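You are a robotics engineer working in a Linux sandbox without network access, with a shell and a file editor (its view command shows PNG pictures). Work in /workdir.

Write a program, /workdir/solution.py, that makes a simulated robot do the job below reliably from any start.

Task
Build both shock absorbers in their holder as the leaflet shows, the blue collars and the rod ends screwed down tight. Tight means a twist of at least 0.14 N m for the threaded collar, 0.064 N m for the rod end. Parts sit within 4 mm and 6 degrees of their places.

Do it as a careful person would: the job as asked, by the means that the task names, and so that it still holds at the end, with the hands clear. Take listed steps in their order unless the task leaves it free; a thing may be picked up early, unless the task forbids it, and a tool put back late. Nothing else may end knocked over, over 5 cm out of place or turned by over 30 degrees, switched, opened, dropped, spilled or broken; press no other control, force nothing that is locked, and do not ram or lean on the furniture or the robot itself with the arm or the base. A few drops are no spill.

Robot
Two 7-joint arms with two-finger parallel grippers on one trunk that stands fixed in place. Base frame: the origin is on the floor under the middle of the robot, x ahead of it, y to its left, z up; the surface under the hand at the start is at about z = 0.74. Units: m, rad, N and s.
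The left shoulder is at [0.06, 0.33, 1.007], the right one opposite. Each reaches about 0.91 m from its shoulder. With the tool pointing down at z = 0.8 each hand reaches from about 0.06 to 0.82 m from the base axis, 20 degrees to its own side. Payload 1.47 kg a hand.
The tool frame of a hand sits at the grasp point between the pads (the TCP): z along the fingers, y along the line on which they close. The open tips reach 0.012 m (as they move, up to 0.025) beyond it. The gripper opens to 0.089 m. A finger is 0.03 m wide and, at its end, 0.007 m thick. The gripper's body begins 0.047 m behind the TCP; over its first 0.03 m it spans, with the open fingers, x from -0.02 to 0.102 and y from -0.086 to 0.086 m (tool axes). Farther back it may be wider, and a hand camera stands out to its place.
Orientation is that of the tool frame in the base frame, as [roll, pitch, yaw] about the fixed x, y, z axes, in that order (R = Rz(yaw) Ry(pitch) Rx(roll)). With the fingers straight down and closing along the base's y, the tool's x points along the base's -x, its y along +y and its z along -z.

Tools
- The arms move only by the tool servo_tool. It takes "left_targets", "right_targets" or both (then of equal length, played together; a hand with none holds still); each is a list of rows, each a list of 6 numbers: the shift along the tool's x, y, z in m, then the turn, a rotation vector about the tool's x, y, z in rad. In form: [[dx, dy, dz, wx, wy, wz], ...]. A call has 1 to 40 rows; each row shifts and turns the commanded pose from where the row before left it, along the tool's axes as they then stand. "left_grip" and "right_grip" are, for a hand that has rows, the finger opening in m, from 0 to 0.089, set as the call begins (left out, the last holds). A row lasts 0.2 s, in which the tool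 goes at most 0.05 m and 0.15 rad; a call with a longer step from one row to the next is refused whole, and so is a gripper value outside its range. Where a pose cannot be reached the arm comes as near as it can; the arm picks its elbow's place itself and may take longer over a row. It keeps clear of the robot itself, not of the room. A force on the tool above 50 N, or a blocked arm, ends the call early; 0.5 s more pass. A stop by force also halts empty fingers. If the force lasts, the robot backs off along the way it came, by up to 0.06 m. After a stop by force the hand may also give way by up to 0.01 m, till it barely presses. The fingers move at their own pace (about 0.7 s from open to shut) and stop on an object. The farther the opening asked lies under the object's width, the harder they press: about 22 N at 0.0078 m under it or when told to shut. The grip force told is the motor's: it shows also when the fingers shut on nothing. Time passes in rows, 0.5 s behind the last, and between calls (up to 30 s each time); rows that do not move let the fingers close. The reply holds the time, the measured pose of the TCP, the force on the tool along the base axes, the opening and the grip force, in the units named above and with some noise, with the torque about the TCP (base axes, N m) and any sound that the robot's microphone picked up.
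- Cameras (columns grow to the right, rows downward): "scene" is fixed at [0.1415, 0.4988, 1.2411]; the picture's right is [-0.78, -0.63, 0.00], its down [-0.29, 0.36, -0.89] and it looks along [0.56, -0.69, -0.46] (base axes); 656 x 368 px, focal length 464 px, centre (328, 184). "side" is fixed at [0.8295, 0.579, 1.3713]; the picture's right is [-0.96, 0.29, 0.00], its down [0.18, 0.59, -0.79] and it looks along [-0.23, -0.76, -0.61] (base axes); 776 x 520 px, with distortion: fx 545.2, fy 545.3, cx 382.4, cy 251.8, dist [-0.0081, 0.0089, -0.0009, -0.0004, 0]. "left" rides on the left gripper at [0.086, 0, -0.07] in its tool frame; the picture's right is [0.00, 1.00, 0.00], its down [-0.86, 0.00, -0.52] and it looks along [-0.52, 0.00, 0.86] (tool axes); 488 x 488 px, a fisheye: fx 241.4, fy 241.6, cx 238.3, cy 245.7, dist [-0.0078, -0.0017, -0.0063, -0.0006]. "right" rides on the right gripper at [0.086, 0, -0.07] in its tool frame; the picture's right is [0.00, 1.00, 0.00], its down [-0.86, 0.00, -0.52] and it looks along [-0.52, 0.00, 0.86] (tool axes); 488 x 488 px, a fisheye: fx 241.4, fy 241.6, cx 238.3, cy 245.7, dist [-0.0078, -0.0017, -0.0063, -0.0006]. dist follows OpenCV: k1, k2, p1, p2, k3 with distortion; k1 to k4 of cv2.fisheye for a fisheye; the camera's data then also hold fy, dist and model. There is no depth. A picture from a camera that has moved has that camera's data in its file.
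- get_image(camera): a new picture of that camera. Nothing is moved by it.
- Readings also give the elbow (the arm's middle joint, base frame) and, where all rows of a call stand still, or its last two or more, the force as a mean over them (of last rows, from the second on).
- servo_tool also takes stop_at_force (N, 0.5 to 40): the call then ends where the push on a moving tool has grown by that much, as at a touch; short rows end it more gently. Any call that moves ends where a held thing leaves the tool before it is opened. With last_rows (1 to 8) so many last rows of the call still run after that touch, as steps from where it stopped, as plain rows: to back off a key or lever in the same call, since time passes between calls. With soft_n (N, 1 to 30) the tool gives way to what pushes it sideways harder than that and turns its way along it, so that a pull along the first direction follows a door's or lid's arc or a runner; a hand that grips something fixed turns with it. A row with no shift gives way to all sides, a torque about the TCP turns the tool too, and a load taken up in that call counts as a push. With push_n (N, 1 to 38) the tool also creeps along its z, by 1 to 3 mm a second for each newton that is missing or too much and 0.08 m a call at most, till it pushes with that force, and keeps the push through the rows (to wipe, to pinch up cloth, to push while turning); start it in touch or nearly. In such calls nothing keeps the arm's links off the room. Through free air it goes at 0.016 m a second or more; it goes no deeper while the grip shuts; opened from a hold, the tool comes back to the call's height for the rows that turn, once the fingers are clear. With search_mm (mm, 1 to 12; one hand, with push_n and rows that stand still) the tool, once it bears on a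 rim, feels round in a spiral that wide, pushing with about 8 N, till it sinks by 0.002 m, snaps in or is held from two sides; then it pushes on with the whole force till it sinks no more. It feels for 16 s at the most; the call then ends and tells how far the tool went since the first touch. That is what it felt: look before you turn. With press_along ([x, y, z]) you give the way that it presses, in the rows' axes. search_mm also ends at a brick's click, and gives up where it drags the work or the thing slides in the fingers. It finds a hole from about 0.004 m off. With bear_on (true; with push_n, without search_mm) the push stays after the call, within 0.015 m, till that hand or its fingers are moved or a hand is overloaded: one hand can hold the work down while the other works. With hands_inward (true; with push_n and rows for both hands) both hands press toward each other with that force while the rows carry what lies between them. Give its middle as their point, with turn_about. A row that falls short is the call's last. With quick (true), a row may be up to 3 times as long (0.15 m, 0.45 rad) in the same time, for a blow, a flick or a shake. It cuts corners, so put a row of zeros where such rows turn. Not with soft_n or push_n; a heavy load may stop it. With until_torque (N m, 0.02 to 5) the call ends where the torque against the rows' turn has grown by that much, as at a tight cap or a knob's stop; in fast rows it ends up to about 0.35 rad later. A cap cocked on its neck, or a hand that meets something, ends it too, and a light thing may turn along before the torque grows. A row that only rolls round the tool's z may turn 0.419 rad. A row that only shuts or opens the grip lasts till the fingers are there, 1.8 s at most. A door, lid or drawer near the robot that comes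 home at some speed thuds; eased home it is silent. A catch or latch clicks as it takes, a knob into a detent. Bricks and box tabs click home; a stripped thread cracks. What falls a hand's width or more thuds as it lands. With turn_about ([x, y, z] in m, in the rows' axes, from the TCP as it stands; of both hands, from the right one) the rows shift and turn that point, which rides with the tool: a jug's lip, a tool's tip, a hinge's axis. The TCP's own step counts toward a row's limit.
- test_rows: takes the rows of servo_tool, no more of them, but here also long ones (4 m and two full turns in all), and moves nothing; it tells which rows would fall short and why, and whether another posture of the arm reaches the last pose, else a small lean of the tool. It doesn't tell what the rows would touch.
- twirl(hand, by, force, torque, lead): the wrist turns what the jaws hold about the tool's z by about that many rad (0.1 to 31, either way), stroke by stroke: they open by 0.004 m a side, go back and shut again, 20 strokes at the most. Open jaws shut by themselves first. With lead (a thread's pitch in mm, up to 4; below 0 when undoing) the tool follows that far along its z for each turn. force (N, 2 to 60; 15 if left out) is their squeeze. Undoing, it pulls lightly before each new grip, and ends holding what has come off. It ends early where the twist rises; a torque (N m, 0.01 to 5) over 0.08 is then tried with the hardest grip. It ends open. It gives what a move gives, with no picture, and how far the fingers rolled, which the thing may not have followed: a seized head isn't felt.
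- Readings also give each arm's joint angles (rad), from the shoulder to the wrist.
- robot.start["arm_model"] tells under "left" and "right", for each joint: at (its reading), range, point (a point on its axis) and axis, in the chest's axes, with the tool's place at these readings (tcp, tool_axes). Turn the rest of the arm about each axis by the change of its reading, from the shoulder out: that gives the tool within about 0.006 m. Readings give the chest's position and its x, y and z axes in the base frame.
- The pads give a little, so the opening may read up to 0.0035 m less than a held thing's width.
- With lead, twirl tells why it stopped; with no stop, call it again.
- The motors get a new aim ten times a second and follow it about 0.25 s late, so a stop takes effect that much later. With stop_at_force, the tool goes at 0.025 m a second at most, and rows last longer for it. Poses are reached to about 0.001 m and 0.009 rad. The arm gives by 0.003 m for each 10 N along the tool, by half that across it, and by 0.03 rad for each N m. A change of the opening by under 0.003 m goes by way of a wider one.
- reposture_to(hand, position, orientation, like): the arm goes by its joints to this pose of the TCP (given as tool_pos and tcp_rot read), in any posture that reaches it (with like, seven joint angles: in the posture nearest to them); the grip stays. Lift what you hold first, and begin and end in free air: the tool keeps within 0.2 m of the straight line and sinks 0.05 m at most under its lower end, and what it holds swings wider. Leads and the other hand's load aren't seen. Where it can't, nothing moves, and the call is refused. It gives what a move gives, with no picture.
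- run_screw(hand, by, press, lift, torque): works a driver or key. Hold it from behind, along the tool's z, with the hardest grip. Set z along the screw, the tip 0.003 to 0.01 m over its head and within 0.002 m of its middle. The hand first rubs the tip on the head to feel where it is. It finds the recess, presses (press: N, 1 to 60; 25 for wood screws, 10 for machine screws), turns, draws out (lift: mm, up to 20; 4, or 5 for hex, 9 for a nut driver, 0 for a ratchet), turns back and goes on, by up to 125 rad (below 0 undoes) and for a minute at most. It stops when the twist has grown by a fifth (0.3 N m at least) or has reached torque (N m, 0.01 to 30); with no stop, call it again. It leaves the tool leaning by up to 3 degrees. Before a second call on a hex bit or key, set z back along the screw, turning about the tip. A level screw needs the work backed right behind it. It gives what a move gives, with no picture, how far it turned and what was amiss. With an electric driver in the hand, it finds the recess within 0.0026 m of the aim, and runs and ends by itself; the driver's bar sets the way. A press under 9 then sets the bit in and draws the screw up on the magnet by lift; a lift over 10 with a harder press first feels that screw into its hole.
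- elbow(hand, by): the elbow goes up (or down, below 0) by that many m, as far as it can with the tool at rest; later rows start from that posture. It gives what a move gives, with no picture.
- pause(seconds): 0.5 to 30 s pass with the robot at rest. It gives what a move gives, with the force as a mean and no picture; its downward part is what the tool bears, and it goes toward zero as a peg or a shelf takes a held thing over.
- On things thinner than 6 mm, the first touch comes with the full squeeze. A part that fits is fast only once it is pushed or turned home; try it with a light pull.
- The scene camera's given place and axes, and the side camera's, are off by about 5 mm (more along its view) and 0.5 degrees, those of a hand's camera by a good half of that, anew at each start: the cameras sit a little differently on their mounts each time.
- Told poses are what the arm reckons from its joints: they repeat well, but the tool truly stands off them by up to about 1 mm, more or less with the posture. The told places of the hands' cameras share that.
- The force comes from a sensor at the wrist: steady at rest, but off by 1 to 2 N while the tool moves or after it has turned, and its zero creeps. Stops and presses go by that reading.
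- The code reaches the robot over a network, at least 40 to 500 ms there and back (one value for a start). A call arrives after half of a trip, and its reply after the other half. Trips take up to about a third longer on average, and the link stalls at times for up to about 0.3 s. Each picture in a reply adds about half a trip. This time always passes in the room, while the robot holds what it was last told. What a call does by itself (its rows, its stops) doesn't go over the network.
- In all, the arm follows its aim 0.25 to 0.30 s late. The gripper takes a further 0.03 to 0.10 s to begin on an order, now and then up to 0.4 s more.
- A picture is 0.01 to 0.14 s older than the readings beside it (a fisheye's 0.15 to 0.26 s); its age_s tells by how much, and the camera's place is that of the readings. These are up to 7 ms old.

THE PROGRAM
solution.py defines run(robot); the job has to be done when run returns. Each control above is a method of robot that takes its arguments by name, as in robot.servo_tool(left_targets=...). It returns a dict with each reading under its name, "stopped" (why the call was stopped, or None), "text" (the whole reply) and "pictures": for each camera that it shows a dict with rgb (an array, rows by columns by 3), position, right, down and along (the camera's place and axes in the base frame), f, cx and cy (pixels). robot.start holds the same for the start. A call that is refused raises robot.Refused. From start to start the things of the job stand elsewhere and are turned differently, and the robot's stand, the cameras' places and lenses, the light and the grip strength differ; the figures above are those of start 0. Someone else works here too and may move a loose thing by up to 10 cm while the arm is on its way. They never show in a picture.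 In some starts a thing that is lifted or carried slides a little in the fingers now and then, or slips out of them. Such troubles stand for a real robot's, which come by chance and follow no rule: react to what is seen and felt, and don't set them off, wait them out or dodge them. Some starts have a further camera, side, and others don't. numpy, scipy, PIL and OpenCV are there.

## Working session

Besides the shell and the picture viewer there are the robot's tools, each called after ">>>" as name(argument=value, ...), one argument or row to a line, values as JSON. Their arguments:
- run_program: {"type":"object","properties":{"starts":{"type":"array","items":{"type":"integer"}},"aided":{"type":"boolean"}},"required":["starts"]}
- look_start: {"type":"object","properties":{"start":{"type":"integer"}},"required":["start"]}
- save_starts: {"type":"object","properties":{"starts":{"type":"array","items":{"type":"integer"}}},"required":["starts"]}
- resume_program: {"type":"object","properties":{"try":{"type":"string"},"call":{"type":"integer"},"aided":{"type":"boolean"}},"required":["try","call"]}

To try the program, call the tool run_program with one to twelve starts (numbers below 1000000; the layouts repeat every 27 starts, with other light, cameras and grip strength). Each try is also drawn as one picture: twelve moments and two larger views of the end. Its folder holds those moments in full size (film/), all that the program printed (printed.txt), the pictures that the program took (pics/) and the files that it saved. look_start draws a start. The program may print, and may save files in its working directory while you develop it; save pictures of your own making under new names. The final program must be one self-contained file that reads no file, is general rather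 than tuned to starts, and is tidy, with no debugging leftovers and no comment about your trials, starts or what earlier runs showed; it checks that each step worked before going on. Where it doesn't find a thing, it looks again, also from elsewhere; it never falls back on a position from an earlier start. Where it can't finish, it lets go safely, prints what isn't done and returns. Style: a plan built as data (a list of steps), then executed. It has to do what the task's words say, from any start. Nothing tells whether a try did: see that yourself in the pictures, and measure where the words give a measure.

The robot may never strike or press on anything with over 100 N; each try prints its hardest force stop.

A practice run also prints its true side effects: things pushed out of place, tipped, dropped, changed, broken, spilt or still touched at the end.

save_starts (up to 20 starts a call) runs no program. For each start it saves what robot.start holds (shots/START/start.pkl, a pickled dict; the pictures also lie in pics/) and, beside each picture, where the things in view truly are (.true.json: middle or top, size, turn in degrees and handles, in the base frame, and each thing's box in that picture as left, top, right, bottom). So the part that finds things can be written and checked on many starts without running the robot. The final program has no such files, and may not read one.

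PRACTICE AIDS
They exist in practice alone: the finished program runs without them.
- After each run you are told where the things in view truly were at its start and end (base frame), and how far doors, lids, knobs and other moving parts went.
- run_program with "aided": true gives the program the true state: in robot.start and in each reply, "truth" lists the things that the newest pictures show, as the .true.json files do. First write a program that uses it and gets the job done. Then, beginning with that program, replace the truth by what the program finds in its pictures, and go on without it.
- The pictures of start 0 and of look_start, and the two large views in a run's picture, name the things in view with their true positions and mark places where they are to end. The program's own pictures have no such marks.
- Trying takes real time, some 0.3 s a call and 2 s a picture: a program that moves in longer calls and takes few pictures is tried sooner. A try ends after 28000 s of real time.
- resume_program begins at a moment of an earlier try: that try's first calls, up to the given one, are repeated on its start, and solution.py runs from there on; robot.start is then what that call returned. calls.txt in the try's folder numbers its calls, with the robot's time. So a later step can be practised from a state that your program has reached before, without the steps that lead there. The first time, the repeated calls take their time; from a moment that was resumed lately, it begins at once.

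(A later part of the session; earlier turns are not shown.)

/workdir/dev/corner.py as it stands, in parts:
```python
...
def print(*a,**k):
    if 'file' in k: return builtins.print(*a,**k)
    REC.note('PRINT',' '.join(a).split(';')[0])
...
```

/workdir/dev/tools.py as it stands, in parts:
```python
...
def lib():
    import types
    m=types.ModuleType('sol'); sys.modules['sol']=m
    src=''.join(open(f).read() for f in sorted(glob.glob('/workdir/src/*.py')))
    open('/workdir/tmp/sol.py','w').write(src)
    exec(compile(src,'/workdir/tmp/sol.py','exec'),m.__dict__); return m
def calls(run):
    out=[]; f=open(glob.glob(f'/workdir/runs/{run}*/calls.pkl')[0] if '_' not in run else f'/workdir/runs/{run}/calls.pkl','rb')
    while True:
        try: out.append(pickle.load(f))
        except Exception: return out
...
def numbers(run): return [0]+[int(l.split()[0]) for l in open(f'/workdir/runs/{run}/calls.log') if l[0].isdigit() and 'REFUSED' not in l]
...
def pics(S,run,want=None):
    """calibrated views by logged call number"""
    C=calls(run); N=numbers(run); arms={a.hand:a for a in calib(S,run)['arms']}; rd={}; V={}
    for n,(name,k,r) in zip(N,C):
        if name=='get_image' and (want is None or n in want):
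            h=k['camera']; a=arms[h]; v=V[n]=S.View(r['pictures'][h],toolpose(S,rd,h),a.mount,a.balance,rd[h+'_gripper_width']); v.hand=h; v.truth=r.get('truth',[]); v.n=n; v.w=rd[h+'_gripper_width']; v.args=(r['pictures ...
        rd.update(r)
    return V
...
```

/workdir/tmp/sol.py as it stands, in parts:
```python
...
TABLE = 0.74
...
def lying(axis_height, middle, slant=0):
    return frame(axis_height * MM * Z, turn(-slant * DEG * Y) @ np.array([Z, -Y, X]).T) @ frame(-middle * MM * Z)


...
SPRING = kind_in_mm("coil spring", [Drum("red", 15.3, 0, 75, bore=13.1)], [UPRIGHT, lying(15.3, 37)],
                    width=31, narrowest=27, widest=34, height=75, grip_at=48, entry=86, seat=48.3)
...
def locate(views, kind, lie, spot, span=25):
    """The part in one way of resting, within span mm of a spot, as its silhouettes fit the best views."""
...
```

>>> run_program(
  starts=[300,301,302,303,304,305,306,307,308,311],
  aided=true,
)

```text
start 300: the program ran to its end; ended at 958 s after 406 calls; force stops 0; side effects: none; picture: runs/034_start300/film.png
truly, at the start (base frame, m): shock body middle [0.68, 0.053, 0.762], turned -112.0 degrees; preload spacer middle [0.576, -0.02, 0.744], turned 81.0 degrees; bump stop middle [0.503, -0.006, 0.746], turned -172.0 degrees; coil spring middle [0.576, 0.199, 0.777], turned 45.0 degrees; spring cup middle [0.75, -0.188, 0.746], turned 168.0 degrees; shock body middle [0.52, -0.193, 0.762], turned -115.0 degrees; preload spacer middle [0.533, -0.276, 0.744], turned 152.0 degrees; bump stop middle [0.693, -0.139, 0.746], turned -92.0 degrees; coil spring middle [0.742, -0.242, 0.777], turned -169.0 degrees; spring cup middle [0.678, -0.26, 0.746], turned 133.0 degrees; threaded collar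 middle [0.728, -0.026, 0.744], turned 75.0 degrees; rod end middle [0.67, 0.236, 0.756], turned 168.0 degrees; threaded collar middle [0.563, -0.089, 0.744], turned -140.0 degrees; rod end middle [0.466, -0.026, 0.756], turned -65.0 degrees; shock rest middle [0.508, -0.187, 0.752], turned -115.0 degrees; shock rest middle [0.667, 0.059, 0.752], turned -112.0 degrees
truly, at the end (base frame, m): shock body middle [0.68, 0.053, 0.762], turned -112.0 degrees; preload spacer middle [0.576, -0.02, 0.744], turned 81.0 degrees; bump stop middle [0.629, 0.029, 0.746], turned 5.0 degrees; coil spring middle [0.809, -0.113, 0.78], turned -100.0 degrees; spring cup middle [0.489, -0.339, 0.746], turned 93.0 degrees; shock body middle [0.52, -0.193, 0.762], turned -115.0 degrees; preload spacer middle [0.533, -0.276, 0.744], turned 152.0 degrees; bump stop middle [0.693, -0.139, 0.746], turned -92.0 degrees; coil spring middle [0.742, -0.242, 0.777], turned -169.0 degrees; spring cup middle [0.678, -0.26, 0.746], turned 133.0 degrees; threaded collar middle [0.728, -0.026, 0.744], turned 75.0 degrees; rod end middle [0.67, 0.236, 0.756], turned 168.0 degrees; threaded collar middle [0.563, -0.089, 0.744], turned -140.0 degrees; rod end middle [0.466, -0.026, 0.756], turned -65.0 degrees; post collar middle [0.525, 0.405, 0.744], turned -90.0 degrees; narrow foam wheel middle [0.565, 0.455, 0.765], turned 0.0 degrees

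start 301: the program ran to its end; ended at 551 s after 282 calls; force stops 0; side effects: none; picture: runs/034_start301/film.png
truly, at the start (base frame, m): shock body middle [0.651, 0.073, 0.762], turned -77.0 degrees; preload spacer middle [0.844, 0.217, 0.744], turned 132.0 degrees; bump stop middle [0.648, 0.168, 0.746], turned 35.0 degrees; coil spring middle [0.439, -0.047, 0.777], turned -117.0 degrees; spring cup middle [0.441, 0.251, 0.746], turned -13.0 degrees; shock body middle [0.584, -0.237, 0.762], turned -66.0 degrees; preload spacer middle [0.741, -0.249, 0.744], turned 95.0 degrees; bump stop middle [0.537, -0.035, 0.746], turned -178.0 degrees; coil spring middle [0.742, -0.386, 0.777], turned -115.0 degrees; spring cup middle [0.442, -0.372, 0.746], turned -84.0 degrees; threaded collar middle [0.593, 0.18, 0.744], turned 82.0 degrees; rod end middle [0.642, -0.072, 0.76], turned 65.0 degrees; threaded collar middle [0.735, -0.029, 0.744], turned 19.0 degrees; rod end middle [0.678, -0.174, 0.756], turned -21.0 degrees; shock rest middle [0.638, 0.07, 0.752], turned -77.0 degrees; shock rest middle [0.571, -0.243, 0.752], turned -66.0 degrees
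truly, at the end (base frame, m): shock body middle [0.651, 0.073, 0.762], turned -77.0 degrees; preload spacer middle [0.844, 0.217, 0.744], turned 132.0 degrees; bump stop middle [0.648, 0.168, 0.746], turned 35.0 degrees; coil spring middle [0.439, -0.047, 0.777], turned -117.0 degrees; spring cup middle [0.471, 0.221, 0.746], turned 164.0 degrees; shock body middle [0.584, -0.237, 0.762], turned -66.0 degrees; preload spacer middle [0.741, -0.249, 0.744], turned 95.0 degrees; bump stop middle [0.537, -0.035, 0.746], turned -178.0 degrees; coil spring middle [0.742, -0.386, 0.777], turned -115.0 degrees; spring cup middle [0.442, -0.372, 0.746], turned -84.0 degrees; threaded collar middle [0.593, 0.18, 0.744], turned 82.0 degrees; rod end middle [0.51, 0.14, 0.756], turned 0.0 degrees; threaded collar middle [0.735, -0.029, 0.744], turned 19.0 degrees; rod end middle [0.678, -0.174, 0.756], turned -21.0 degrees; post collar middle [0.525, 0.405, 0.744], turned -90.0 degrees; narrow foam wheel middle [0.565, 0.455, 0.765], turned 0.0 degrees

start 302: the program ran to its end; ended at 686 s after 333 calls; force stops 0; side effects: none; picture: runs/034_start302/film.png
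truly, at the start (base frame, m): shock body middle [0.621, 0.093, 0.762], turned -69.0 degrees; preload spacer middle [0.421, 0.147, 0.744], turned -49.0 degrees; bump stop middle [0.739, -0.013, 0.746], turned 122.0 degrees; coil spring middle [0.625, 0.234, 0.777], turned 120.0 degrees; spring cup middle [0.674, 0.016, 0.746], turned -126.0 degrees; shock body middle [0.599, -0.197, 0.762], turned -78.0 degrees; preload spacer middle [0.666, -0.425, 0.744], turned -180.0 degrees; bump stop middle [0.616, -0.3, 0.746], turned 6.0 degrees; coil spring middle [0.551, -0.047, 0.777], turned 142.0 degrees; spring cup middle [0.4, -0.233, 0.746], turned -55.0 degrees; threaded collar middle [0.705, -0.064, 0.744], turned -112.0 degrees; rod end middle [0.691, 0.242, 0.756], turned 47.0 degrees; threaded collar middle [0.874, -0.351, 0.744], turned -44.0 degrees; rod end middle [0.734, -0.175, 0.756], turned -153.0 degrees; shock rest middle [0.608, 0.088, 0.752], turned -69.0 degrees; speed controller middle [0.58, 0.35, 0.75], turned -90.0 degrees
truly, at the end (base frame, m): shock body middle [0.621, 0.093, 0.762], turned -69.0 degrees; preload spacer middle [0.421, 0.147, 0.744], turned -49.0 degrees; bump stop middle [0.49, 0.06, 0.746], turned 16.0 degrees; coil spring middle [0.625, 0.234, 0.777], turned 120.0 degrees; spring cup middle [0.674, 0.016, 0.746], turned -126.0 degrees; shock body middle [0.63, -0.017, 0.812], turned 95.0 degrees; preload spacer middle [0.666, -0.425, 0.744], turned -180.0 degrees; bump stop middle [0.616, -0.3, 0.746], turned 6.0 degrees; coil spring middle [0.43, -0.04, 0.777], turned -29.0 degrees; spring cup middle [0.4, -0.233, 0.746], turned -55.0 degrees; threaded collar middle [0.511, -0.14, 0.744], turned 68.0 degrees; rod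 end middle [0.691, 0.242, 0.756], turned 47.0 degrees; rod end middle [0.551, -0.339, 0.756], turned 125.0 degrees; post collar middle [0.525, 0.405, 0.744], turned -90.0 degrees; narrow foam wheel middle [0.565, 0.455, 0.765], turned 0.0 degrees; speed controller middle [0.58, 0.35, 0.75], turned -90.0 degrees

start 303: the program ran to its end; ended at 849 s after 376 calls; force stops 0; side effects: none; picture: runs/034_start303/film.png
truly, at the start (base frame, m): shock body middle [0.606, -0.007, 0.762], turned -105.0 degrees; preload spacer middle [0.444, -0.013, 0.744], turned -64.0 degrees; bump stop middle [0.725, -0.02, 0.746], turned 158.0 degrees; coil spring middle [0.728, -0.172, 0.777], turned -13.0 degrees; spring cup middle [0.553, -0.156, 0.746], turned 67.0 degrees; shock body middle [0.631, -0.293, 0.762], turned -57.0 degrees; preload spacer middle [0.711, -0.103, 0.744], turned -145.0 degrees; bump stop middle [0.731, -0.321, 0.746], turned -119.0 degrees; coil spring middle [0.671, -0.392, 0.777], turned 41.0 degrees; spring cup middle [0.47, -0.217, 0.746], turned -154.0 degrees; threaded collar middle [0.769, 0.167, 0.744], turned 119.0 degrees; rod end middle [0.465, 0.111, 0.756], turned -84.0 degrees; threaded collar middle [0.471, -0.489, 0.744], turned -110.0 degrees; rod end middle [0.723, -0.503, 0.756], turned 10.0 degrees; shock rest middle [0.593, -0.003, 0.752], turned -105.0 degrees; shock rest middle [0.619, -0.301, 0.752], turned -57.0 degrees
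truly, at the end (base frame, m): shock body middle [0.606, -0.007, 0.762], turned -105.0 degrees; preload spacer middle [0.55, -0.08, 0.744], turned 139.0 degrees; bump stop middle [0.725, -0.02, 0.746], turned 158.0 degrees; coil spring middle [0.428, -0.12, 0.777], turned 167.0 degrees; spring cup middle [0.553, -0.156, 0.746], turned 67.0 degrees; shock body middle [0.631, -0.293, 0.762], turned -57.0 degrees; preload spacer middle [0.711, -0.103, 0.744], turned -145.0 degrees; bump stop middle [0.548, -0.241, 0.746], turned 62.0 degrees; coil spring middle [0.671, -0.392, 0.777], turned 41.0 degrees; spring cup middle [0.47, -0.217, 0.746], turned -154.0 degrees; threaded collar middle [0.769, 0.167, 0.744], turned 119.0 degrees; rod end middle [0.449, 0.119, 0.756], turned -120.0 degrees; threaded collar middle [0.471, -0.489, 0.744], turned -110.0 degrees; rod end middle [0.723, -0.503, 0.756], turned 10.0 degrees; post collar middle [0.525, 0.305, 0.744], turned -90.0 degrees; speed controller middle [0.58, 0.25, 0.75], turned -90.0 degrees

start 304: the program ran to its end; ended at 901 s after 440 calls; force stops 0; side effects: none; picture: runs/034_start304/film.png
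truly, at the start (base frame, m): shock body middle [0.683, 0.006, 0.762], turned -106.0 degrees; preload spacer middle [0.532, -0.198, 0.744], turned -126.0 degrees; bump stop middle [0.802, 0.179, 0.746], turned 154.0 degrees; coil spring middle [0.478, -0.123, 0.777], turned -53.0 degrees; spring cup middle [0.705, -0.166, 0.746], turned -99.0 degrees; shock body middle [0.567, -0.333, 0.762], turned -86.0 degrees; preload spacer middle [0.725, -0.072, 0.744], turned 38.0 degrees; bump stop middle [0.683, -0.348, 0.746], turned -137.0 degrees; coil spring middle [0.542, -0.088, 0.777], turned -135.0 degrees; spring cup middle [0.683, -0.231, 0.746], turned -161.0 degrees; threaded collar middle [0.54, 0.152, 0.744], turned 115.0 degrees; rod end middle [0.542, 0.071, 0.756], turned -40.0 degrees; threaded collar middle [0.751, -0.491, 0.744], turned -143.0 degrees; rod end middle [0.758, -0.124, 0.756], turned 153.0 degrees; shock rest middle [0.553, -0.334, 0.752], turned -86.0 degrees; shock rest middle [0.669, 0.01, 0.752], turned -106.0 degrees
truly, at the end (base frame, m): shock body middle [0.458, 0.08, 0.752], turned -162.0 degrees; preload spacer middle [0.532, -0.198, 0.744], turned -126.0 degrees; bump stop middle [0.802, 0.179, 0.746], turned 154.0 degrees; coil spring middle [0.478, -0.123, 0.777], turned -53.0 degrees; spring cup middle [0.549, -0.058, 0.746], turned 88.0 degrees; shock body middle [0.63, -0.118, 0.812], turned 85.0 degrees; preload spacer middle [0.725, -0.072, 0.744], turned 38.0 degrees; bump stop middle [0.683, -0.348, 0.746], turned -137.0 degrees; coil spring middle [0.41, 0.121, 0.777], turned 16.0 degrees; spring cup middle [0.683, -0.231, 0.746], turned -161.0 degrees; threaded collar middle [0.54, 0.152, 0.744], turned 115.0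 degrees; rod end middle [0.542, 0.071, 0.756], turned -40.0 degrees; threaded collar middle [0.751, -0.491, 0.744], turned -143.0 degrees; rod end middle [0.45, -0.218, 0.756], turned -98.0 degrees; narrow foam wheel middle [0.565, 0.355, 0.765], turned 0.0 degrees; post collar middle [0.525, 0.305, 0.744], turned -90.0 degrees

start 305: the program ran to its end; ended at 547 s after 295 calls; force stops 0; side effects: none; picture: runs/034_start305/film.png
truly, at the start (base frame, m): shock body middle [0.627, 0.014, 0.762], turned -107.0 degrees; preload spacer middle [0.728, -0.223, 0.744], turned -131.0 degrees; bump stop middle [0.701, -0.09, 0.746], turned 38.0 degrees; coil spring middle [0.446, -0.025, 0.777], turned 57.0 degrees; spring cup middle [0.642, 0.115, 0.746], turned 78.0 degrees; shock body middle [0.663, -0.336, 0.762], turned -88.0 degrees; preload spacer middle [0.546, -0.251, 0.744], turned 48.0 degrees; bump stop middle [0.686, -0.44, 0.746], turned 101.0 degrees; coil spring middle [0.521, -0.505, 0.777], turned -106.0 degrees; spring cup middle [0.458, -0.312, 0.746], turned 83.0 degrees; threaded collar middle [0.458, -0.162, 0.744], turned 149.0 degrees; rod end middle [0.696, 0.09, 0.756], turned 120.0 degrees; threaded collar middle [0.534, -0.179, 0.744], turned -34.0 degrees; rod end middle [0.719, -0.132, 0.756], turned 75.0 degrees; shock rest middle [0.65, -0.336, 0.752], turned -88.0 degrees; shock rest middle [0.614, 0.018, 0.752], turned -107.0 degrees
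truly, at the end (base frame, m): shock body middle [0.627, 0.014, 0.762], turned -107.0 degrees; preload spacer middle [0.728, -0.223, 0.744], turned -131.0 degrees; bump stop middle [0.549, -0.1, 0.746], turned -92.0 degrees; coil spring middle [0.446, -0.025, 0.777], turned 57.0 degrees; spring cup middle [0.642, 0.115, 0.746], turned 78.0 degrees; shock body middle [0.663, -0.336, 0.762], turned -88.0 degrees; preload spacer middle [0.546, -0.251, 0.744], turned 48.0 degrees; bump stop middle [0.686, -0.44, 0.746], turned 101.0 degrees; coil spring middle [0.521, -0.505, 0.777], turned -106.0 degrees; spring cup middle [0.458, -0.312, 0.746], turned 83.0 degrees; threaded collar middle [0.458, -0.162, 0.744], turned 149.0 degrees; rod end middle [0.449, 0.081, 0.756], turned 109.0 degrees; threaded collar middle [0.534, -0.179, 0.744], turned -34.0 degrees; rod end middle [0.719, -0.132, 0.756], turned 75.0 degrees; narrow foam wheel middle [0.565, 0.355, 0.765], turned 0.0 degrees; post collar middle [0.525, 0.305, 0.744], turned -90.0 degrees

start 306: the program ran to its end; ended at 476 s after 263 calls; force stops 0; side effects: none; picture: runs/034_start306/film.png
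truly, at the start (base frame, m): shock body middle [0.629, 0.086, 0.762], turned -86.0 degrees; preload spacer middle [0.711, 0.01, 0.744], turned 122.0 degrees; bump stop middle [0.824, 0.236, 0.746], turned -49.0 degrees; coil spring middle [0.506, 0.173, 0.777], turned -90.0 degrees; spring cup middle [0.47, -0.014, 0.746], turned -23.0 degrees; shock body middle [0.624, -0.195, 0.762], turned -90.0 degrees; preload spacer middle [0.598, -0.376, 0.744], turned -55.0 degrees; bump stop middle [0.547, -0.146, 0.746], turned 44.0 degrees; coil spring middle [0.737, -0.054, 0.777], turned 49.0 degrees; spring cup middle [0.486, -0.142, 0.746], turned -35.0 degrees; threaded collar middle [0.535, -0.079, 0.744], turned 102.0 degrees; rod end middle [0.61, 0.222, 0.756], turned -86.0 degrees; threaded collar middle [0.567, -0.016, 0.744], turned -172.0 degrees; rod end middle [0.494, -0.25, 0.756], turned -155.0 degrees; shock rest middle [0.61, -0.195, 0.752], turned -90.0 degrees; shock rest middle [0.615, 0.085, 0.752], turned -86.0 degrees
truly, at the end (base frame, m): shock body middle [0.629, 0.086, 0.762], turned -86.0 degrees; preload spacer middle [0.711, 0.01, 0.744], turned 122.0 degrees; bump stop middle [0.37, 0.021, 0.746], turned 49.0 degrees; coil spring middle [0.451, 0.201, 0.777], turned -45.0 degrees; spring cup middle [0.47, -0.014, 0.746], turned -23.0 degrees; shock body middle [0.624, -0.195, 0.762], turned -90.0 degrees; preload spacer middle [0.598, -0.376, 0.744], turned -55.0 degrees; bump stop middle [0.547, -0.146, 0.746], turned 44.0 degrees; coil spring middle [0.39, -0.08, 0.777], turned -131.0 degrees; spring cup middle [0.486, -0.142, 0.746], turned -35.0 degrees; threaded collar middle [0.535, -0.079, 0.744], turned 102.0 degrees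; rod end middle [0.61, 0.222, 0.756], turned -86.0 degrees; threaded collar middle [0.567, -0.016, 0.744], turned -172.0 degrees; rod end middle [0.494, -0.25, 0.756], turned -155.0 degrees; post collar middle [0.525, 0.405, 0.744], turned -90.0 degrees; narrow foam wheel middle [0.565, 0.455, 0.765], turned 0.0 degrees

start 307: the program ran to its end; ended at 542 s after 276 calls; force stops 0; side effects: none; picture: runs/034_start307/film.png
truly, at the start (base frame, m): shock body middle [0.618, 0.017, 0.762], turned -98.0 degrees; preload spacer middle [0.669, 0.215, 0.744], turned -99.0 degrees; bump stop middle [0.488, 0.072, 0.746], turned -128.0 degrees; coil spring middle [0.743, -0.065, 0.777], turned 83.0 degrees; spring cup middle [0.493, 0.198, 0.746], turned 98.0 degrees; shock body middle [0.605, -0.222, 0.762], turned -86.0 degrees; preload spacer middle [0.45, -0.289, 0.744], turned -125.0 degrees; bump stop middle [0.494, -0.12, 0.746], turned -66.0 degrees; coil spring middle [0.715, -0.466, 0.777], turned -96.0 degrees; spring cup middle [0.669, -0.307, 0.746], turned -75.0 degrees; threaded collar middle [0.732, -0.231, 0.744], turned -69.0 degrees; rod end middle [0.679, 0.131, 0.756], turned -161.0 degrees; threaded collar middle [0.572, -0.162, 0.744], turned -44.0 degrees; rod end middle [0.609, -0.308, 0.756], turned 178.0 degrees; shock rest middle [0.604, 0.019, 0.752], turned -98.0 degrees; speed controller middle [0.58, 0.3, 0.75], turned -90.0 degrees
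truly, at the end (base frame, m): shock body middle [0.618, 0.017, 0.762], turned -98.0 degrees; preload spacer middle [0.669, 0.215, 0.744], turned -99.0 degrees; bump stop middle [0.488, 0.072, 0.746], turned -128.0 degrees; coil spring middle [0.41, -0.07, 0.777], turned -96.0 degrees; spring cup middle [0.551, -0.069, 0.746], turned -37.0 degrees; shock body middle [0.605, -0.222, 0.762], turned -86.0 degrees; preload spacer middle [0.45, -0.289, 0.744], turned -125.0 degrees; bump stop middle [0.494, -0.12, 0.746], turned -66.0 degrees; coil spring middle [0.715, -0.466, 0.777], turned -96.0 degrees; spring cup middle [0.669, -0.307, 0.746], turned -75.0 degrees; threaded collar middle [0.732, -0.231, 0.744], turned -69.0 degrees; rod end middle [0.37, 0.09, 0.756], turned 89.0 degrees; threaded collar middle [0.572, -0.162, 0.744], turned -44.0 degrees; rod end middle [0.609, -0.308, 0.756], turned 178.0 degrees; post collar middle [0.525, 0.355, 0.744], turned -90.0 degrees; narrow foam wheel middle [0.565, 0.405, 0.765], turned 0.0 degrees

start 308: the program ran to its end; ended at 543 s after 266 calls; force stops 0; side effects: none; picture: runs/034_start308/film.png
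truly, at the start (base frame, m): shock body middle [0.586, 0.085, 0.762], turned -70.0 degrees; preload spacer middle [0.732, 0.109, 0.744], turned 49.0 degrees; bump stop middle [0.712, 0.032, 0.746], turned -87.0 degrees; coil spring middle [0.762, -0.098, 0.777], turned -5.0 degrees; spring cup middle [0.538, 0.193, 0.746], turned -83.0 degrees; shock body middle [0.593, -0.231, 0.762], turned -91.0 degrees; preload spacer middle [0.694, -0.263, 0.744], turned 100.0 degrees; bump stop middle [0.771, -0.157, 0.746], turned 179.0 degrees; coil spring middle [0.687, -0.131, 0.777], turned -9.0 degrees; spring cup middle [0.448, -0.156, 0.746], turned -128.0 degrees; threaded collar middle [0.585, 0.295, 0.744], turned -25.0 degrees; rod end middle [0.728, -0.027, 0.756], turned -78.0 degrees; threaded collar middle [0.471, -0.037, 0.744], turned -89.0 degrees; rod end middle [0.783, -0.262, 0.756], turned -16.0 degrees; shock rest middle [0.573, 0.08, 0.752], turned -70.0 degrees; shock rest middle [0.579, -0.23, 0.752], turned -91.0 degrees
truly, at the end (base frame, m): shock body middle [0.586, 0.085, 0.762], turned -70.0 degrees; preload spacer middle [0.732, 0.109, 0.744], turned 49.0 degrees; bump stop middle [0.469, 0.141, 0.746], turned 32.0 degrees; coil spring middle [0.762, -0.098, 0.777], turned -5.0 degrees; spring cup middle [0.538, 0.193, 0.746], turned -83.0 degrees; shock body middle [0.63, -0.018, 0.812], turned 93.0 degrees; preload spacer middle [0.694, -0.263, 0.744], turned 100.0 degrees; coil spring middle [0.369, -0.079, 0.777], turned 171.0 degrees; spring cup middle [0.448, -0.156, 0.746], turned -128.0 degrees; threaded collar middle [0.585, 0.295, 0.744], turned -25.0 degrees; rod end middle [0.529, -0.101, 0.756], turned -120.0 degrees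; threaded collar middle [0.471, -0.037, 0.744], turned -89.0 degrees; rod end middle [0.783, -0.262, 0.756], turned -16.0 degrees; post collar middle [0.525, 0.405, 0.744], turned -90.0 degrees; narrow foam wheel middle [0.565, 0.455, 0.765], turned 0.0 degrees; speed controller middle [0.58, 0.35, 0.75], turned -90.0 degrees

start 311: the program ran to its end; ended at 734 s after 352 calls; force stops 0; side effects: none; picture: runs/034_start311/film.png
truly, at the start (base frame, m): shock body middle [0.637, 0.076, 0.762], turned -81.0 degrees; preload spacer middle [0.729, -0.077, 0.744], turned -67.0 degrees; bump stop middle [0.84, 0.269, 0.746], turned -138.0 degrees; coil spring middle [0.635, 0.172, 0.777], turned -61.0 degrees; spring cup middle [0.565, -0.076, 0.746], turned -178.0 degrees; shock body middle [0.637, -0.235, 0.762], turned -77.0 degrees; preload spacer middle [0.535, -0.325, 0.744], turned 6.0 degrees; bump stop middle [0.557, -0.155, 0.746], turned -108.0 degrees; coil spring middle [0.7, 0.016, 0.777], turned -90.0 degrees; spring cup middle [0.661, -0.39, 0.746], turned -35.0 degrees; threaded collar middle [0.563, 0.154, 0.744], turned 52.0 degrees; rod end middle [0.701, 0.156, 0.756], turned 76.0 degrees; threaded collar middle [0.436, -0.304, 0.744], turned 113.0 degrees; rod end middle [0.62, -0.166, 0.756], turned -80.0 degrees; shock rest middle [0.623, 0.074, 0.752], turned -81.0 degrees; shock rest middle [0.623, -0.238, 0.752], turned -77.0 degrees
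truly, at the end (base frame, m):
```

```bash
cd /workdir && for r in runs/034_*; do echo "--- ${r#runs/034_start}"; sed -n '/===== \(topple\|away\)/,$p' $r/calls.log | grep -E "=====|PRINT|FOUND|PICK|LAY|Error" | sed -E 's/# ===== ([a-z]+) ?(.*) \(after call ([0-9]+)\)/\n[\1 \2 @\3]/; s/# PRINT [^:]*: (the )?/!/; s/# FOUND .* z\[.*\] yaw[-0-9.]* ([0-9.]+) (.*) true yaw[-0-9.]* (tilt.*)/F(\1 \2 \3)/; s/# PICK .* ([a-z])[a-z]*_grasps/P\1/; s/# PICK .*: 0.0*([0-9]+)[0-9]*\}/PC\1/; s/# LAY (.....).*/LAY\1/' | tr '\n' ' ' | sed -E 's/ \[(topple|away)/\n[\1/g; s/threaded |preload |coil |shock | stop//g'; echo; done
```

```text
--- 300

[topple bump @53] Pw  [corner bump @68] F(0.7 err[-0.5, -1.0, -2.0] tilt90 gap 302) # PICK bump some !bump lies on its side # PICK bump some LAY0.029  [back bump @99] F(0.71 err[0.4, -1.3, -2.0] tilt90 gap 7) PC7 !bump lies on its side Pe Ps Pw !GOT bump 
[topple spring @160] Pw  [corner spring @174] F(0.87 err[-1.4, 1.2, -0.7] tilt90 gap 309) # PICK spring some !spring was missed by the fingers F(0.78 err[-1.1, 1.2, -0.7] tilt90 gap 241) # PICK spring some LAY0.149 !spring has slipped out of the left hand F(0.86 err[-0.7, -0.7, -0.7] tilt90 gap 209) # PICK spring some LAY-0.07  [back spring @256] F(0.52 err[1.6, -4.9, -21.7] tilt135 gap 4) Ps !spring is no longer where it was !scenario: not found !scenario: not found F(0.52 err[1.2, -0.9, -21.7] tilt135 gap 5) PC7 !right hand did not get there: it fell short PC7 !spring is no longer where it was !scenario: not found  [put down what is held @403]  [hands  @405] !back spring 
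--- 301

[topple rod end @53] Pw  [corner rod end @67] F(0.8 err[7.1, -7.5, 10.5] tilt98 gap 384) # PICK rod end some !rod end has fallen over F(0.78 err[1.0, -0.4, 0.2] tilt98 gap 384) # PICK rod end some LAY0.189  [back rod end @117] F(0.74 err[0.2, -1.1, 0.2] tilt98 gap 14) Pe Ps Pw !GOT rod end 
[topple spring cup @172] Pw  [corner spring cup @186] F(0.67 err[1.2, -2.5, 0.5] tilt0 gap 348) # PICK spring cup some !spring cup is no longer where it was F(0.71 err[0.3, -1.3, 0.5] tilt0 gap 314) # PICK spring cup some LAY0.189  [back spring cup @235] F(0.72 err[0.0, -1.7, 0.5] tilt0 gap 15) Pc Pw !GOT spring cup  [hands  @276] # PRINT Both absorbers are built. 
--- 302

[away body @104] F(0.8 err[-119.3, 9.1, 0.5] tilt0 gap 327) Pw  [back body @118] F(0.65 err[1.4, 3.4, 8.8] tilt92 gap 301) Pw !body had to be pulled into the open !need at least one array to concatenate F(0.64 err[-0.7, -0.6, -1.2] tilt92 gap 361) Pw !GOT body 
[topple bump @210] Pw  [corner bump @224] F(0.66 err[-2.6, 1.2, -2.0] tilt90 gap 373) # PICK bump some !bump is no longer where it was F(0.69 err[-1.1, 0.3, -2.0] tilt90 gap 347) # PICK bump some !bump lies on its side # PICK bump some  [back bump @278] F(0.65 err[-0.8, 0.9, -2.0] tilt90 gap 281) Pw !bump lies on its side Ps Pw !GOT bump  [hands  @328] # PRINT Both absorbers are built. 
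--- 303

[topple rod end @65] Pw  [corner rod end @79] F(0.78 err[-0.6, -1.8, 0.1] tilt84 gap 355) # PICK rod end some !rod end was missed by the fingers F(0.78 err[-1.2, -1.9, 0.2] tilt98 gap 334) # PICK rod end some !rod end was missed by the fingers F(0.79 err[-0.7, -2.9, 0.2] tilt98 gap 339) # PICK rod end some LAY0.089  [back rod end @158] F(0.68 err[-1.0, -1.7, 0.2] tilt98 gap 7) PC7 !rod end was missed by the fingers F(0.63 err[-197.9, 333.5, 2.1] tilt98 gap 221) PC1 !rod end is no longer where it was F(0.7 err[-1.3, -1.1, 0.2] tilt98 gap 6) Pe Ps Pw !GOT rod end 
[topple spacer @274] Pw  [corner spacer @287] F(0.75 err[-1.5, -0.7, 0.0] tilt0 gap 344) # PICK spacer some !spacer was missed by the fingers F(0.76 err[-1.2, -0.6, 0.0] tilt0 gap 344) # PICK spacer some LAY0.049  [back spacer @342] F(0.72 err[-1.5, -1.4, 0.0] tilt0 gap 16) Pw !GOT spacer  [hands  @371] # PRINT Both absorbers are built. 
--- 304

[away body @78] Pw  [back body @91] F(0.75 err[-0.1, 0.9, -1.4] tilt92 gap 354) Pw !body had to be pulled into the open F(0.51 err[-1.2, 1.7, 1.5] tilt92 gap 349) Pw !there is no free spot for the body F(0.73 err[-0.1, 0.8, 0.6] tilt90 gap 205) Pw !body had to be pulled into the open F(0.7 err[-1.1, 3.3, -0.6] tilt92 gap 367) Pw !GOT body 
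[topple spring @221] Pw  [corner spring @235] F(0.88 err[-0.3, -0.0, -0.7] tilt90 gap 356) # PICK spring some !spring was missed by the fingers F(0.69 err[-2.6, 1.9, -0.7] tilt90 gap 300) # PICK spring some LAY0.129 !spring has slipped out of the right hand F(0.74 err[0.9, 4.0, -0.7] tilt90 gap 32) # PICK spring some !there is no room to grip the spring # PICK spring some  [back spring @313] F(0.69 err[-0.0, -4.3, 0.3] tilt90 gap 300) Ps !spring was missed by the fingers F(0.75 err[-0.6, -2.0, -0.7] tilt90 gap 299) Ps Pw !spring is no longer where it was F(0.76 err[2.7, 0.8, -0.7] tilt90 gap 373) Ps !spring has slipped out of the left hand F(0.87 err[0.7, -0.2, -0.7] tilt90 gap 371) Ps Pw !GOT spring  [hands  @436] # PRINT Both absorbers are built. 
--- 305

[topple bump @41] Pw !bump has slipped out of the left hand F(0.76 err[0.7, -0.2, 0.0] tilt0 gap 389) Pw  [corner bump @81] F(0.68 err[0.3, -0.6, -2.0] tilt90 gap 349) # PICK bump some !bump lies on its side # PICK bump some LAY0.009  [back bump @115] F(0.69 err[0.6, 1.7, -2.0] tilt90 gap 6) PC7 !bump lies on its side PC7 !bump had to be pulled into the open F(0.7 err[0.0, 1.8, -2.0] tilt90 gap 215) Pw !bump lies on its side Ps Pw !GOT bump 
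[topple rod end @193] Pc Pw  [corner rod end @219] F(0.76 err[0.7, -1.0, 0.1] tilt84 gap 356) # PICK rod end some LAY0.189  [back rod end @248] F(0.69 err[-1.7, -0.6, 0.2] tilt98 gap 17) Ps Pw !GOT rod end  [hands  @290] # PRINT Both absorbers are built. 
--- 306

[topple bump @54] Pw  [corner bump @69] F(0.75 err[-1.5, -1.0, -2.0] tilt90 gap 361) # PICK bump some !bump lies on its side # PICK bump some LAY0.009  [back bump @102] F(0.7 err[-1.1, 0.5, -2.0] tilt90 gap 15) Pw !bump lies on its side Pe Ps Pw !GOT bump 
[topple spring @161] Pw  [corner spring @175] F(0.89 err[-0.5, -0.6, -0.7] tilt90 gap 329) # PICK spring some LAY0.189  [back spring @204] F(0.86 err[0.9, -1.6, 0.3] tilt90 gap 23) Pe Ps Pw !GOT spring  [hands  @258] # PRINT Both absorbers are built. 
--- 307

[topple rod end @67] Pw  [corner rod end @81] F(0.76 err[1.4, -0.6, 0.1] tilt84 gap 364) # PICK rod end some !rod end was missed by the fingers F(0.74 err[1.4, -0.8, 0.1] tilt84 gap 367) # PICK rod end some LAY0.129  [back rod end @133] F(0.67 err[2.9, -2.0, -5.8] tilt115 gap 7) PC7 !rod end had to be pulled into the open F(0.77 err[0.9, -1.7, 0.1] tilt84 gap 331) Ps Pw !GOT rod end 
[topple spring cup @202] Pw  [corner spring cup @216] F(0.65 err[0.5, -1.1, 0.5] tilt0 gap 295) # PICK spring cup some LAY0.109  [back spring cup @246] F(0.66 err[0.5, 0.1, 0.5] tilt0 gap 15) Pw !GOT spring cup  [hands  @272] # PRINT Both absorbers are built. 
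--- 308

[away body @66] Pw  [back body @80] F(0.72 err[-0.6, 0.9, -1.3] tilt92 gap 364) Pw !body had to be pulled into the open F(0.71 err[-0.3, 1.1, -1.5] tilt92 gap 377) Pw !GOT body 
[topple bump @154] Pw  [corner bump @168] F(0.67 err[-0.9, 0.5, -2.0] tilt90 gap 378) # PICK bump some !bump lies on its side # PICK bump some LAY0.129  [back bump @202] F(0.59 err[0.4, 6.3, -2.0] tilt90 gap 6) PC7 !bump lies on its side Pe Ps Pw !GOT bump  [hands  @263] # PRINT Both absorbers are built. 
--- 311

[topple bump @77] Pw  [corner bump @92] F(0.75 err[-1.1, -0.9, -2.0] tilt90 gap 336) # PICK bump some !bump lies on its side # PICK bump some LAY0.129  [back bump @123] F(0.69 err[0.7, -0.7, -2.0] tilt90 gap 9) Pc Pc !bump lies on its side PC4 !bump had to be pulled into the open F(0.65 err[-0.3, 1.8, -2.0] tilt90 gap 234) Pw !bump lies on its side Ps Pw !GOT bump 
[topple rod end @216] Pw  [corner rod end @230] # FOUND rod end [374.7, -200.7, 746.3] z[-0.994, -0.026, 0.105] yaw91.5 0.76 no truth gap 368 # PICK rod end some !rod end was missed by the fingers # FOUND rod end [371.2, -204.2, 748.5] z[-0.786, -0.603, -0.139] yaw-142.5 0.8 no truth gap 367 # PICK rod end some LAY-0.05  [back rod end @282] # FOUND rod end [778.0, -64.1, 748.5] z[-0.949, -0.281, -0.139] yaw-163.5 0.68 no truth gap 14 PC1 !rod end had to be pulled into the open # FOUND rod end [426.9, -216.7, 748.5] z[-0.974, -0.18, -0.139] yaw-169.5 0.78 no truth gap 322 Ps Pw !GOT rod end  [hands  @348] # PRINT Both absorbers are built. 
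```

```bash
cd /workdir && cat dev/tools.py | cut -c1-200; sed -n '/===== back coil/,$p' runs/034_start300/calls.log | grep -v "^# fit\|repos" | cut -c1-210 | head -36; grep -n -B3 "fell short" runs/034_start300/calls.log | cut -c1-330; sed -n '/^def fit/,/^def /p' src/c_vision.py
```

```text
import sys,pickle,glob,importlib.util
sys.path.insert(0,'/workdir/dev')
from cam import sheet
import numpy as np,cv2
def lib():
    import types
    m=types.ModuleType('sol'); sys.modules['sol']=m
    src=''.join(open(f).read() for f in sorted(glob.glob('/workdir/src/*.py')))
    open('/workdir/tmp/sol.py','w').write(src)
    exec(compile(src,'/workdir/tmp/sol.py','exec'),m.__dict__); return m
def calls(run):
    out=[]; f=open(glob.glob(f'/workdir/runs/{run}*/calls.pkl')[0] if '_' not in run else f'/workdir/runs/{run}/calls.pkl','rb')
    while True:
        try: out.append(pickle.load(f))
        except Exception: return out
def fmt(pose): return str((pose[:3,3]*1000).round(1).tolist())+' z'+str(pose[:3,2].round(3).tolist())+f' yaw{np.degrees(np.arctan2(pose[1,0],pose[0,0])):.1f}'
def overlay(S,view,outline,pose,size=400,gain=1.3,pad=12,reach=1.5,text=''):
    pts,n,e,w=S.find_edges(view,outline,pose,reach); uv=view.project(pts)
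    if len(uv)==0: uv=view.project(pose[None,:3,3]); e=uv; w=[0]; pad=40
    c=(uv.min(0)+uv.max(0))/2; k=size/((uv.max(0)-uv.min(0)).max()+2*pad)
    M=np.array([[k,0,size/2-k*c[0]],[0,k,size/2-k*c[1]]])
    im=cv2.warpAffine(np.uint8(255*np.clip(view.rgb/255,0,1)**(1/gain)),M,(size,size),flags=cv2.INTER_CUBIC)
    for a,b,ww in zip(uv,e,w):
        cv2.circle(im,np.int32((M@[*a,1]).round()),1,(0,255,0) if ww>0.25 and np.linalg.norm(a-b)<1 else (255,0,255),-1)
    cv2.putText(im,text,(2,12),0,0.45,(255,255,0))
    return im
class FakeArm:
    def __init__(s,S,st,h):
        s.hand=h; s.mount=np.zeros(6); s.balance=150/np.percentile(st["pictures"][h]["rgb"],85,axis=(0,1))

def load(S,run,cal=14):
    """views (with .hand .truth .n), arms, holder"""
    C=calls(run); st=C[0][2]; arms={h:FakeArm(S,st,h) for h in S.HANDS}; rd=dict(st); V=[]
    for i,(n,k,r) in enumerate(C):
        if n=='get_image' and k['camera'] in arms:
            h=k['camera']; a=arms[h]; v=S.View(r['pictures'][h],toolpose(S,rd,h),a.mount,a.balance,rd[h+'_gripper_width']); v.hand=h; v.truth=r.get('truth',[]); v.n=i; V.append(v)
        rd.update(r)
    return V,arms
def survey(S,run,n=15):
    V,arms=load(S,run); W=V[:n]; h=S.calibrate({a:[v for v in W if v.hand==k] for k,a in arms.items()},S.find_holder(V[0]))
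    for v in V[n:]: v.remount(arms[v.hand].mount); v.rebalance(arms[v.hand].balance)
    return V,arms,h
def numbers(run): return [0]+[int(l.split()[0]) for l in open(f'/workdir/runs/{run}/calls.log') if l[0].isdigit() and 'REFUSED' not in l]
def calib(S,run):
    """(arms dict with mount/balance/lens, bench) from the first state after the survey"""
    import re
    fs=sorted(glob.glob(f'/workdir/runs/{run}/state*.pkl'),key=lambda f:int(re.findall(r'\d+',f)[-1])); return state(S,fs[min(1,len(fs)-1)])
def state(S,f):
    ids={**{k.name:k for k in S.KINDS},**{f'{k.name}{i}':l for k in S.KINDS for i,l in enumerate(k.lies)}}
    class U(pickle.Unpickler):
        def persistent_load(s,k): return None if k=='link' else getattr(S,k[6:]) if k.startswith('class:') else ids[k]
    return U(open(f,'rb')).load()[1]
def pics(S,run,want=None):
    """calibrated views by logged call number"""
    C=calls(run); N=numbers(run); arms={a.hand:a for a in calib(S,run)['arms']}; rd={}; V={}
    for n,(name,k,r) in zip(N,C):
        if name=='get_image' and (want is None or n in want):
            h=k['camera']; a=arms[h]; v=V[n]=S.View(r['pictures'][h],toolpose(S,rd,h),a.mount,a.balance,rd[h+'_gripper_width']); v.hand=h; v.truth=r.get('truth',[]); v.n=n; v.w=rd[h+'_gripper_width'];
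        rd.update(r)
    return V
def toolpose(S,rd,h): return S.frame(rd[h+'_tool_pos'],S.Rotation.from_euler('xyz',rd[h+'_tcp_rot']).as_matrix())
# ===== back coil spring (after call 256)
258 t614.0 servo l n=1 grip=0.0 p[472.3,139.0,920.1] az-70.0 l20.1 F[0.1,0.1,0.1] T[0.04,0.07,0.02] w0.0/23.0
259 get_image camera=left
261 get_image camera=left
263 get_image camera=left
265 get_image camera=left
267 get_image camera=left
269 get_image camera=left
271 get_image camera=left
# identify coil spring 0.52
# identify coil spring 0.82
# identify coil spring 0.90
# FOUND coil spring [761.5, -128.0, 755.3] z[0.991, -0.131, 0.0] yaw0.0 0.52 err[1.6, -4.9, -21.7] true yaw-90.0 tilt135 gap 4
# PICK coil spring side_grasps
274 t651.6 servo r n=1 grip=0.0436 p[766.1,-128.9,820.4] az172.6 l30.0 F[0.0,0.0,0.2] T[0.0,0.02,0.0] w44.0/0.1
275 get_image camera=right
# PRINT back coil spring: the coil spring is no longer where it was
276 t653.7 servo l n=1 grip=0.012 p[380.3,359.5,1020.6] az-0.1 l0.0 F[0.0,0.0,0.1] T[0.02,0.02,0.02] w12.0/0.1
277 t657.1 servo r n=12 p[765.1,-129.0,940.0] az172.5 l30.0 F[0.0,0.3,0.1] T[-0.05,0.01,-0.03] w44.0/0.1
279 t661.1 servo r n=1 grip=0.0 p[459.0,-279.7,920.4] az69.8 l19.9 F[0.6,0.3,0.3] T[-0.06,0.1,0.01] w0.0/18.0
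280 get_image camera=right
282 get_image camera=right
284 get_image camera=right
286 get_image camera=right
288 get_image camera=right
290 get_image camera=right
292 get_image camera=right
# identify coil spring 0.50
# identify coil spring 0.85
295 t697.3 servo l n=1 grip=0.0 p[484.5,160.6,920.4] az-70.2 l20.0 F[0.1,0.3,0.0] T[0.01,0.07,0.03] w0.0/23.0
296 get_image camera=left
298 get_image camera=left
300 get_image camera=left
302 get_image camera=left
304 get_image camera=left
306 get_image camera=left
460-363 t858.0 repos r  p[780.3,-126.7,816.3] az0.3 l27.1 F[-17.1,-1.9,10.8] T[-0.03,0.04,-0.08] w0.0/22.0
461-364 t860.6 servo r n=1 grip=0.089 p[779.9,-126.6,816.1] az0.4 l27.2 F[0.4,-0.1,0.2] T[0.01,0.07,0.0] w88.8/0.0
462-365 t862.0 servo r n=1 p[786.9,-131.6,804.4] az-0.3 l26.6 F[0.3,-0.2,0.5] T[0.01,0.08,0.0] w88.8/0.1
463:# PRINT back coil spring: the right hand did not get there: it fell short
def fit(views, outline, guess, doubt):
    """The best share and pose found from the guess and, unless that is convincing, from all round it."""
    fits = [refine(views, outline, guess, doubt, np.zeros(len(doubt)))]
    if fits[0][0] < 0.78:
        others = [refine(views, outline, guess, doubt, by * way) for way in np.eye(len(doubt)) for by in (-1.5, 1.5)]
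        fits += [(share - 0.04, pose) for share, pose in others]
    return max(fits, key=first)


def calibrate(views_by_arm, holder):
```

```bash
cd /workdir && cat > tmp/sl.py <<'E'
from tools import *
import time
S=lib(); globals().update({k:v for k,v in vars(S).items() if not k.startswith('__')})
def test(run,ns,spot):
    V=pics(S,run,ns); V=list(V.values()); o=[]
    for lie in SPRING.lies[:2]+[lying(27,37,20),lying(35,37,37),lying(39,37,54)]:
        t0=time.time(); t=locate(V,SPRING,lie,np.r_[spot,TABLE]); o.append(f'{t.score:.2f}{(t.middle*1000).round().astype(int).tolist()}')
    print(run,ns[:2],*o,f'{time.time()-t0:.1f}s')
for ns in (range(259,272),range(280,293),range(296,310),[275]):
    for spot in ([.762,-.128],[.785,-.12]): test('034_start300',list(ns),spot)
test('034_start300',list(range(280,293)),[.742,-.242])
for n,(nm,k,r) in zip(numbers('034_start300'),calls('034_start300')):
    if n in (265,275,286,361): print(n,[(t['centre'],t['tilt'],t['yaw']) for t in r.get('truth',[]) if t['name']=='coil spring'])
E
./py tmp/sl.py; ./py dev/near.py 4 300 "034_300:spring:100:170:4"
```

```text
034_start300 [259, 260] 0.44[779, -123, 778] 0.45[785, -131, 755] 0.64[784, -128, 767] 0.73[785, -126, 775] 0.61[787, -125, 779] 0.4s
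034_start300 [259, 260] 0.38[793, -126, 778] 0.54[807, -138, 755] 0.64[794, -131, 767] 0.79[798, -131, 775] 0.82[795, -128, 779] 0.4s
034_start300 [280, 281] 0.48[778, -127, 778] 0.46[786, -128, 755] 0.52[785, -129, 767] 0.63[787, -129, 775] 0.63[787, -128, 779] 0.4s
034_start300 [280, 281] 0.49[779, -127, 778] 0.50[797, -127, 755] 0.66[801, -129, 767] 0.79[798, -128, 775] 0.80[797, -128, 779] 0.4s
034_start300 [296, 297] 0.40[779, -121, 778] 0.43[785, -134, 755] 0.62[784, -128, 767] 0.76[786, -126, 775] 0.74[786, -124, 779] 0.4s
034_start300 [296, 297] 0.34[790, -124, 778] 0.50[802, -135, 755] 0.65[798, -133, 767] 0.77[797, -132, 775] 0.82[795, -127, 779] 0.4s
034_start300 [275] 0.00[762, -128, 778] 0.47[785, -129, 755] 0.72[785, -128, 767] 0.00[762, -128, 775] 0.00[762, -128, 779] 0.0s
034_start300 [275] 0.00[785, -120, 778] 0.58[807, -128, 755] 0.00[785, -120, 767] 0.00[785, -120, 775] 0.00[785, -120, 779] 0.0s
034_start300 [280, 281] 0.85[742, -242, 778] 0.38[744, -250, 755] 0.40[742, -250, 767] 0.46[741, -249, 775] 0.50[734, -241, 779] 0.4s
265 [([0.797, -0.128, 0.777], 135, -90.0), ([0.742, -0.242, 0.777], 0, -169.0)]
275 [([0.797, -0.128, 0.777], 135, -90.0), ([0.742, -0.242, 0.777], 0, -169.0)]
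286 [([0.797, -0.128, 0.777], 135, -90.0), ([0.742, -0.242, 0.777], 0, -169.0)]
361 [([0.797, -0.128, 0.777], 135, -90.0), ([0.742, -0.242, 0.777], 0, -169.0)]Traceback (most recent call last):
  File "/workdir/dev/near.py", line 18, in <module>
    sheet(ims,int(sys.argv[1]),'tmp/a.png')
    ~~~~~^^^^^^^^^^^^^^^^^^^^^^^^^^^^^^^^^^
  File "/workdir/dev/cam.py", line 45, in sheet
    h=max(i.shape[0] for i in ims); w=max(i.shape[1] for i in ims)
ValueError: max() iterable argument is empty
```

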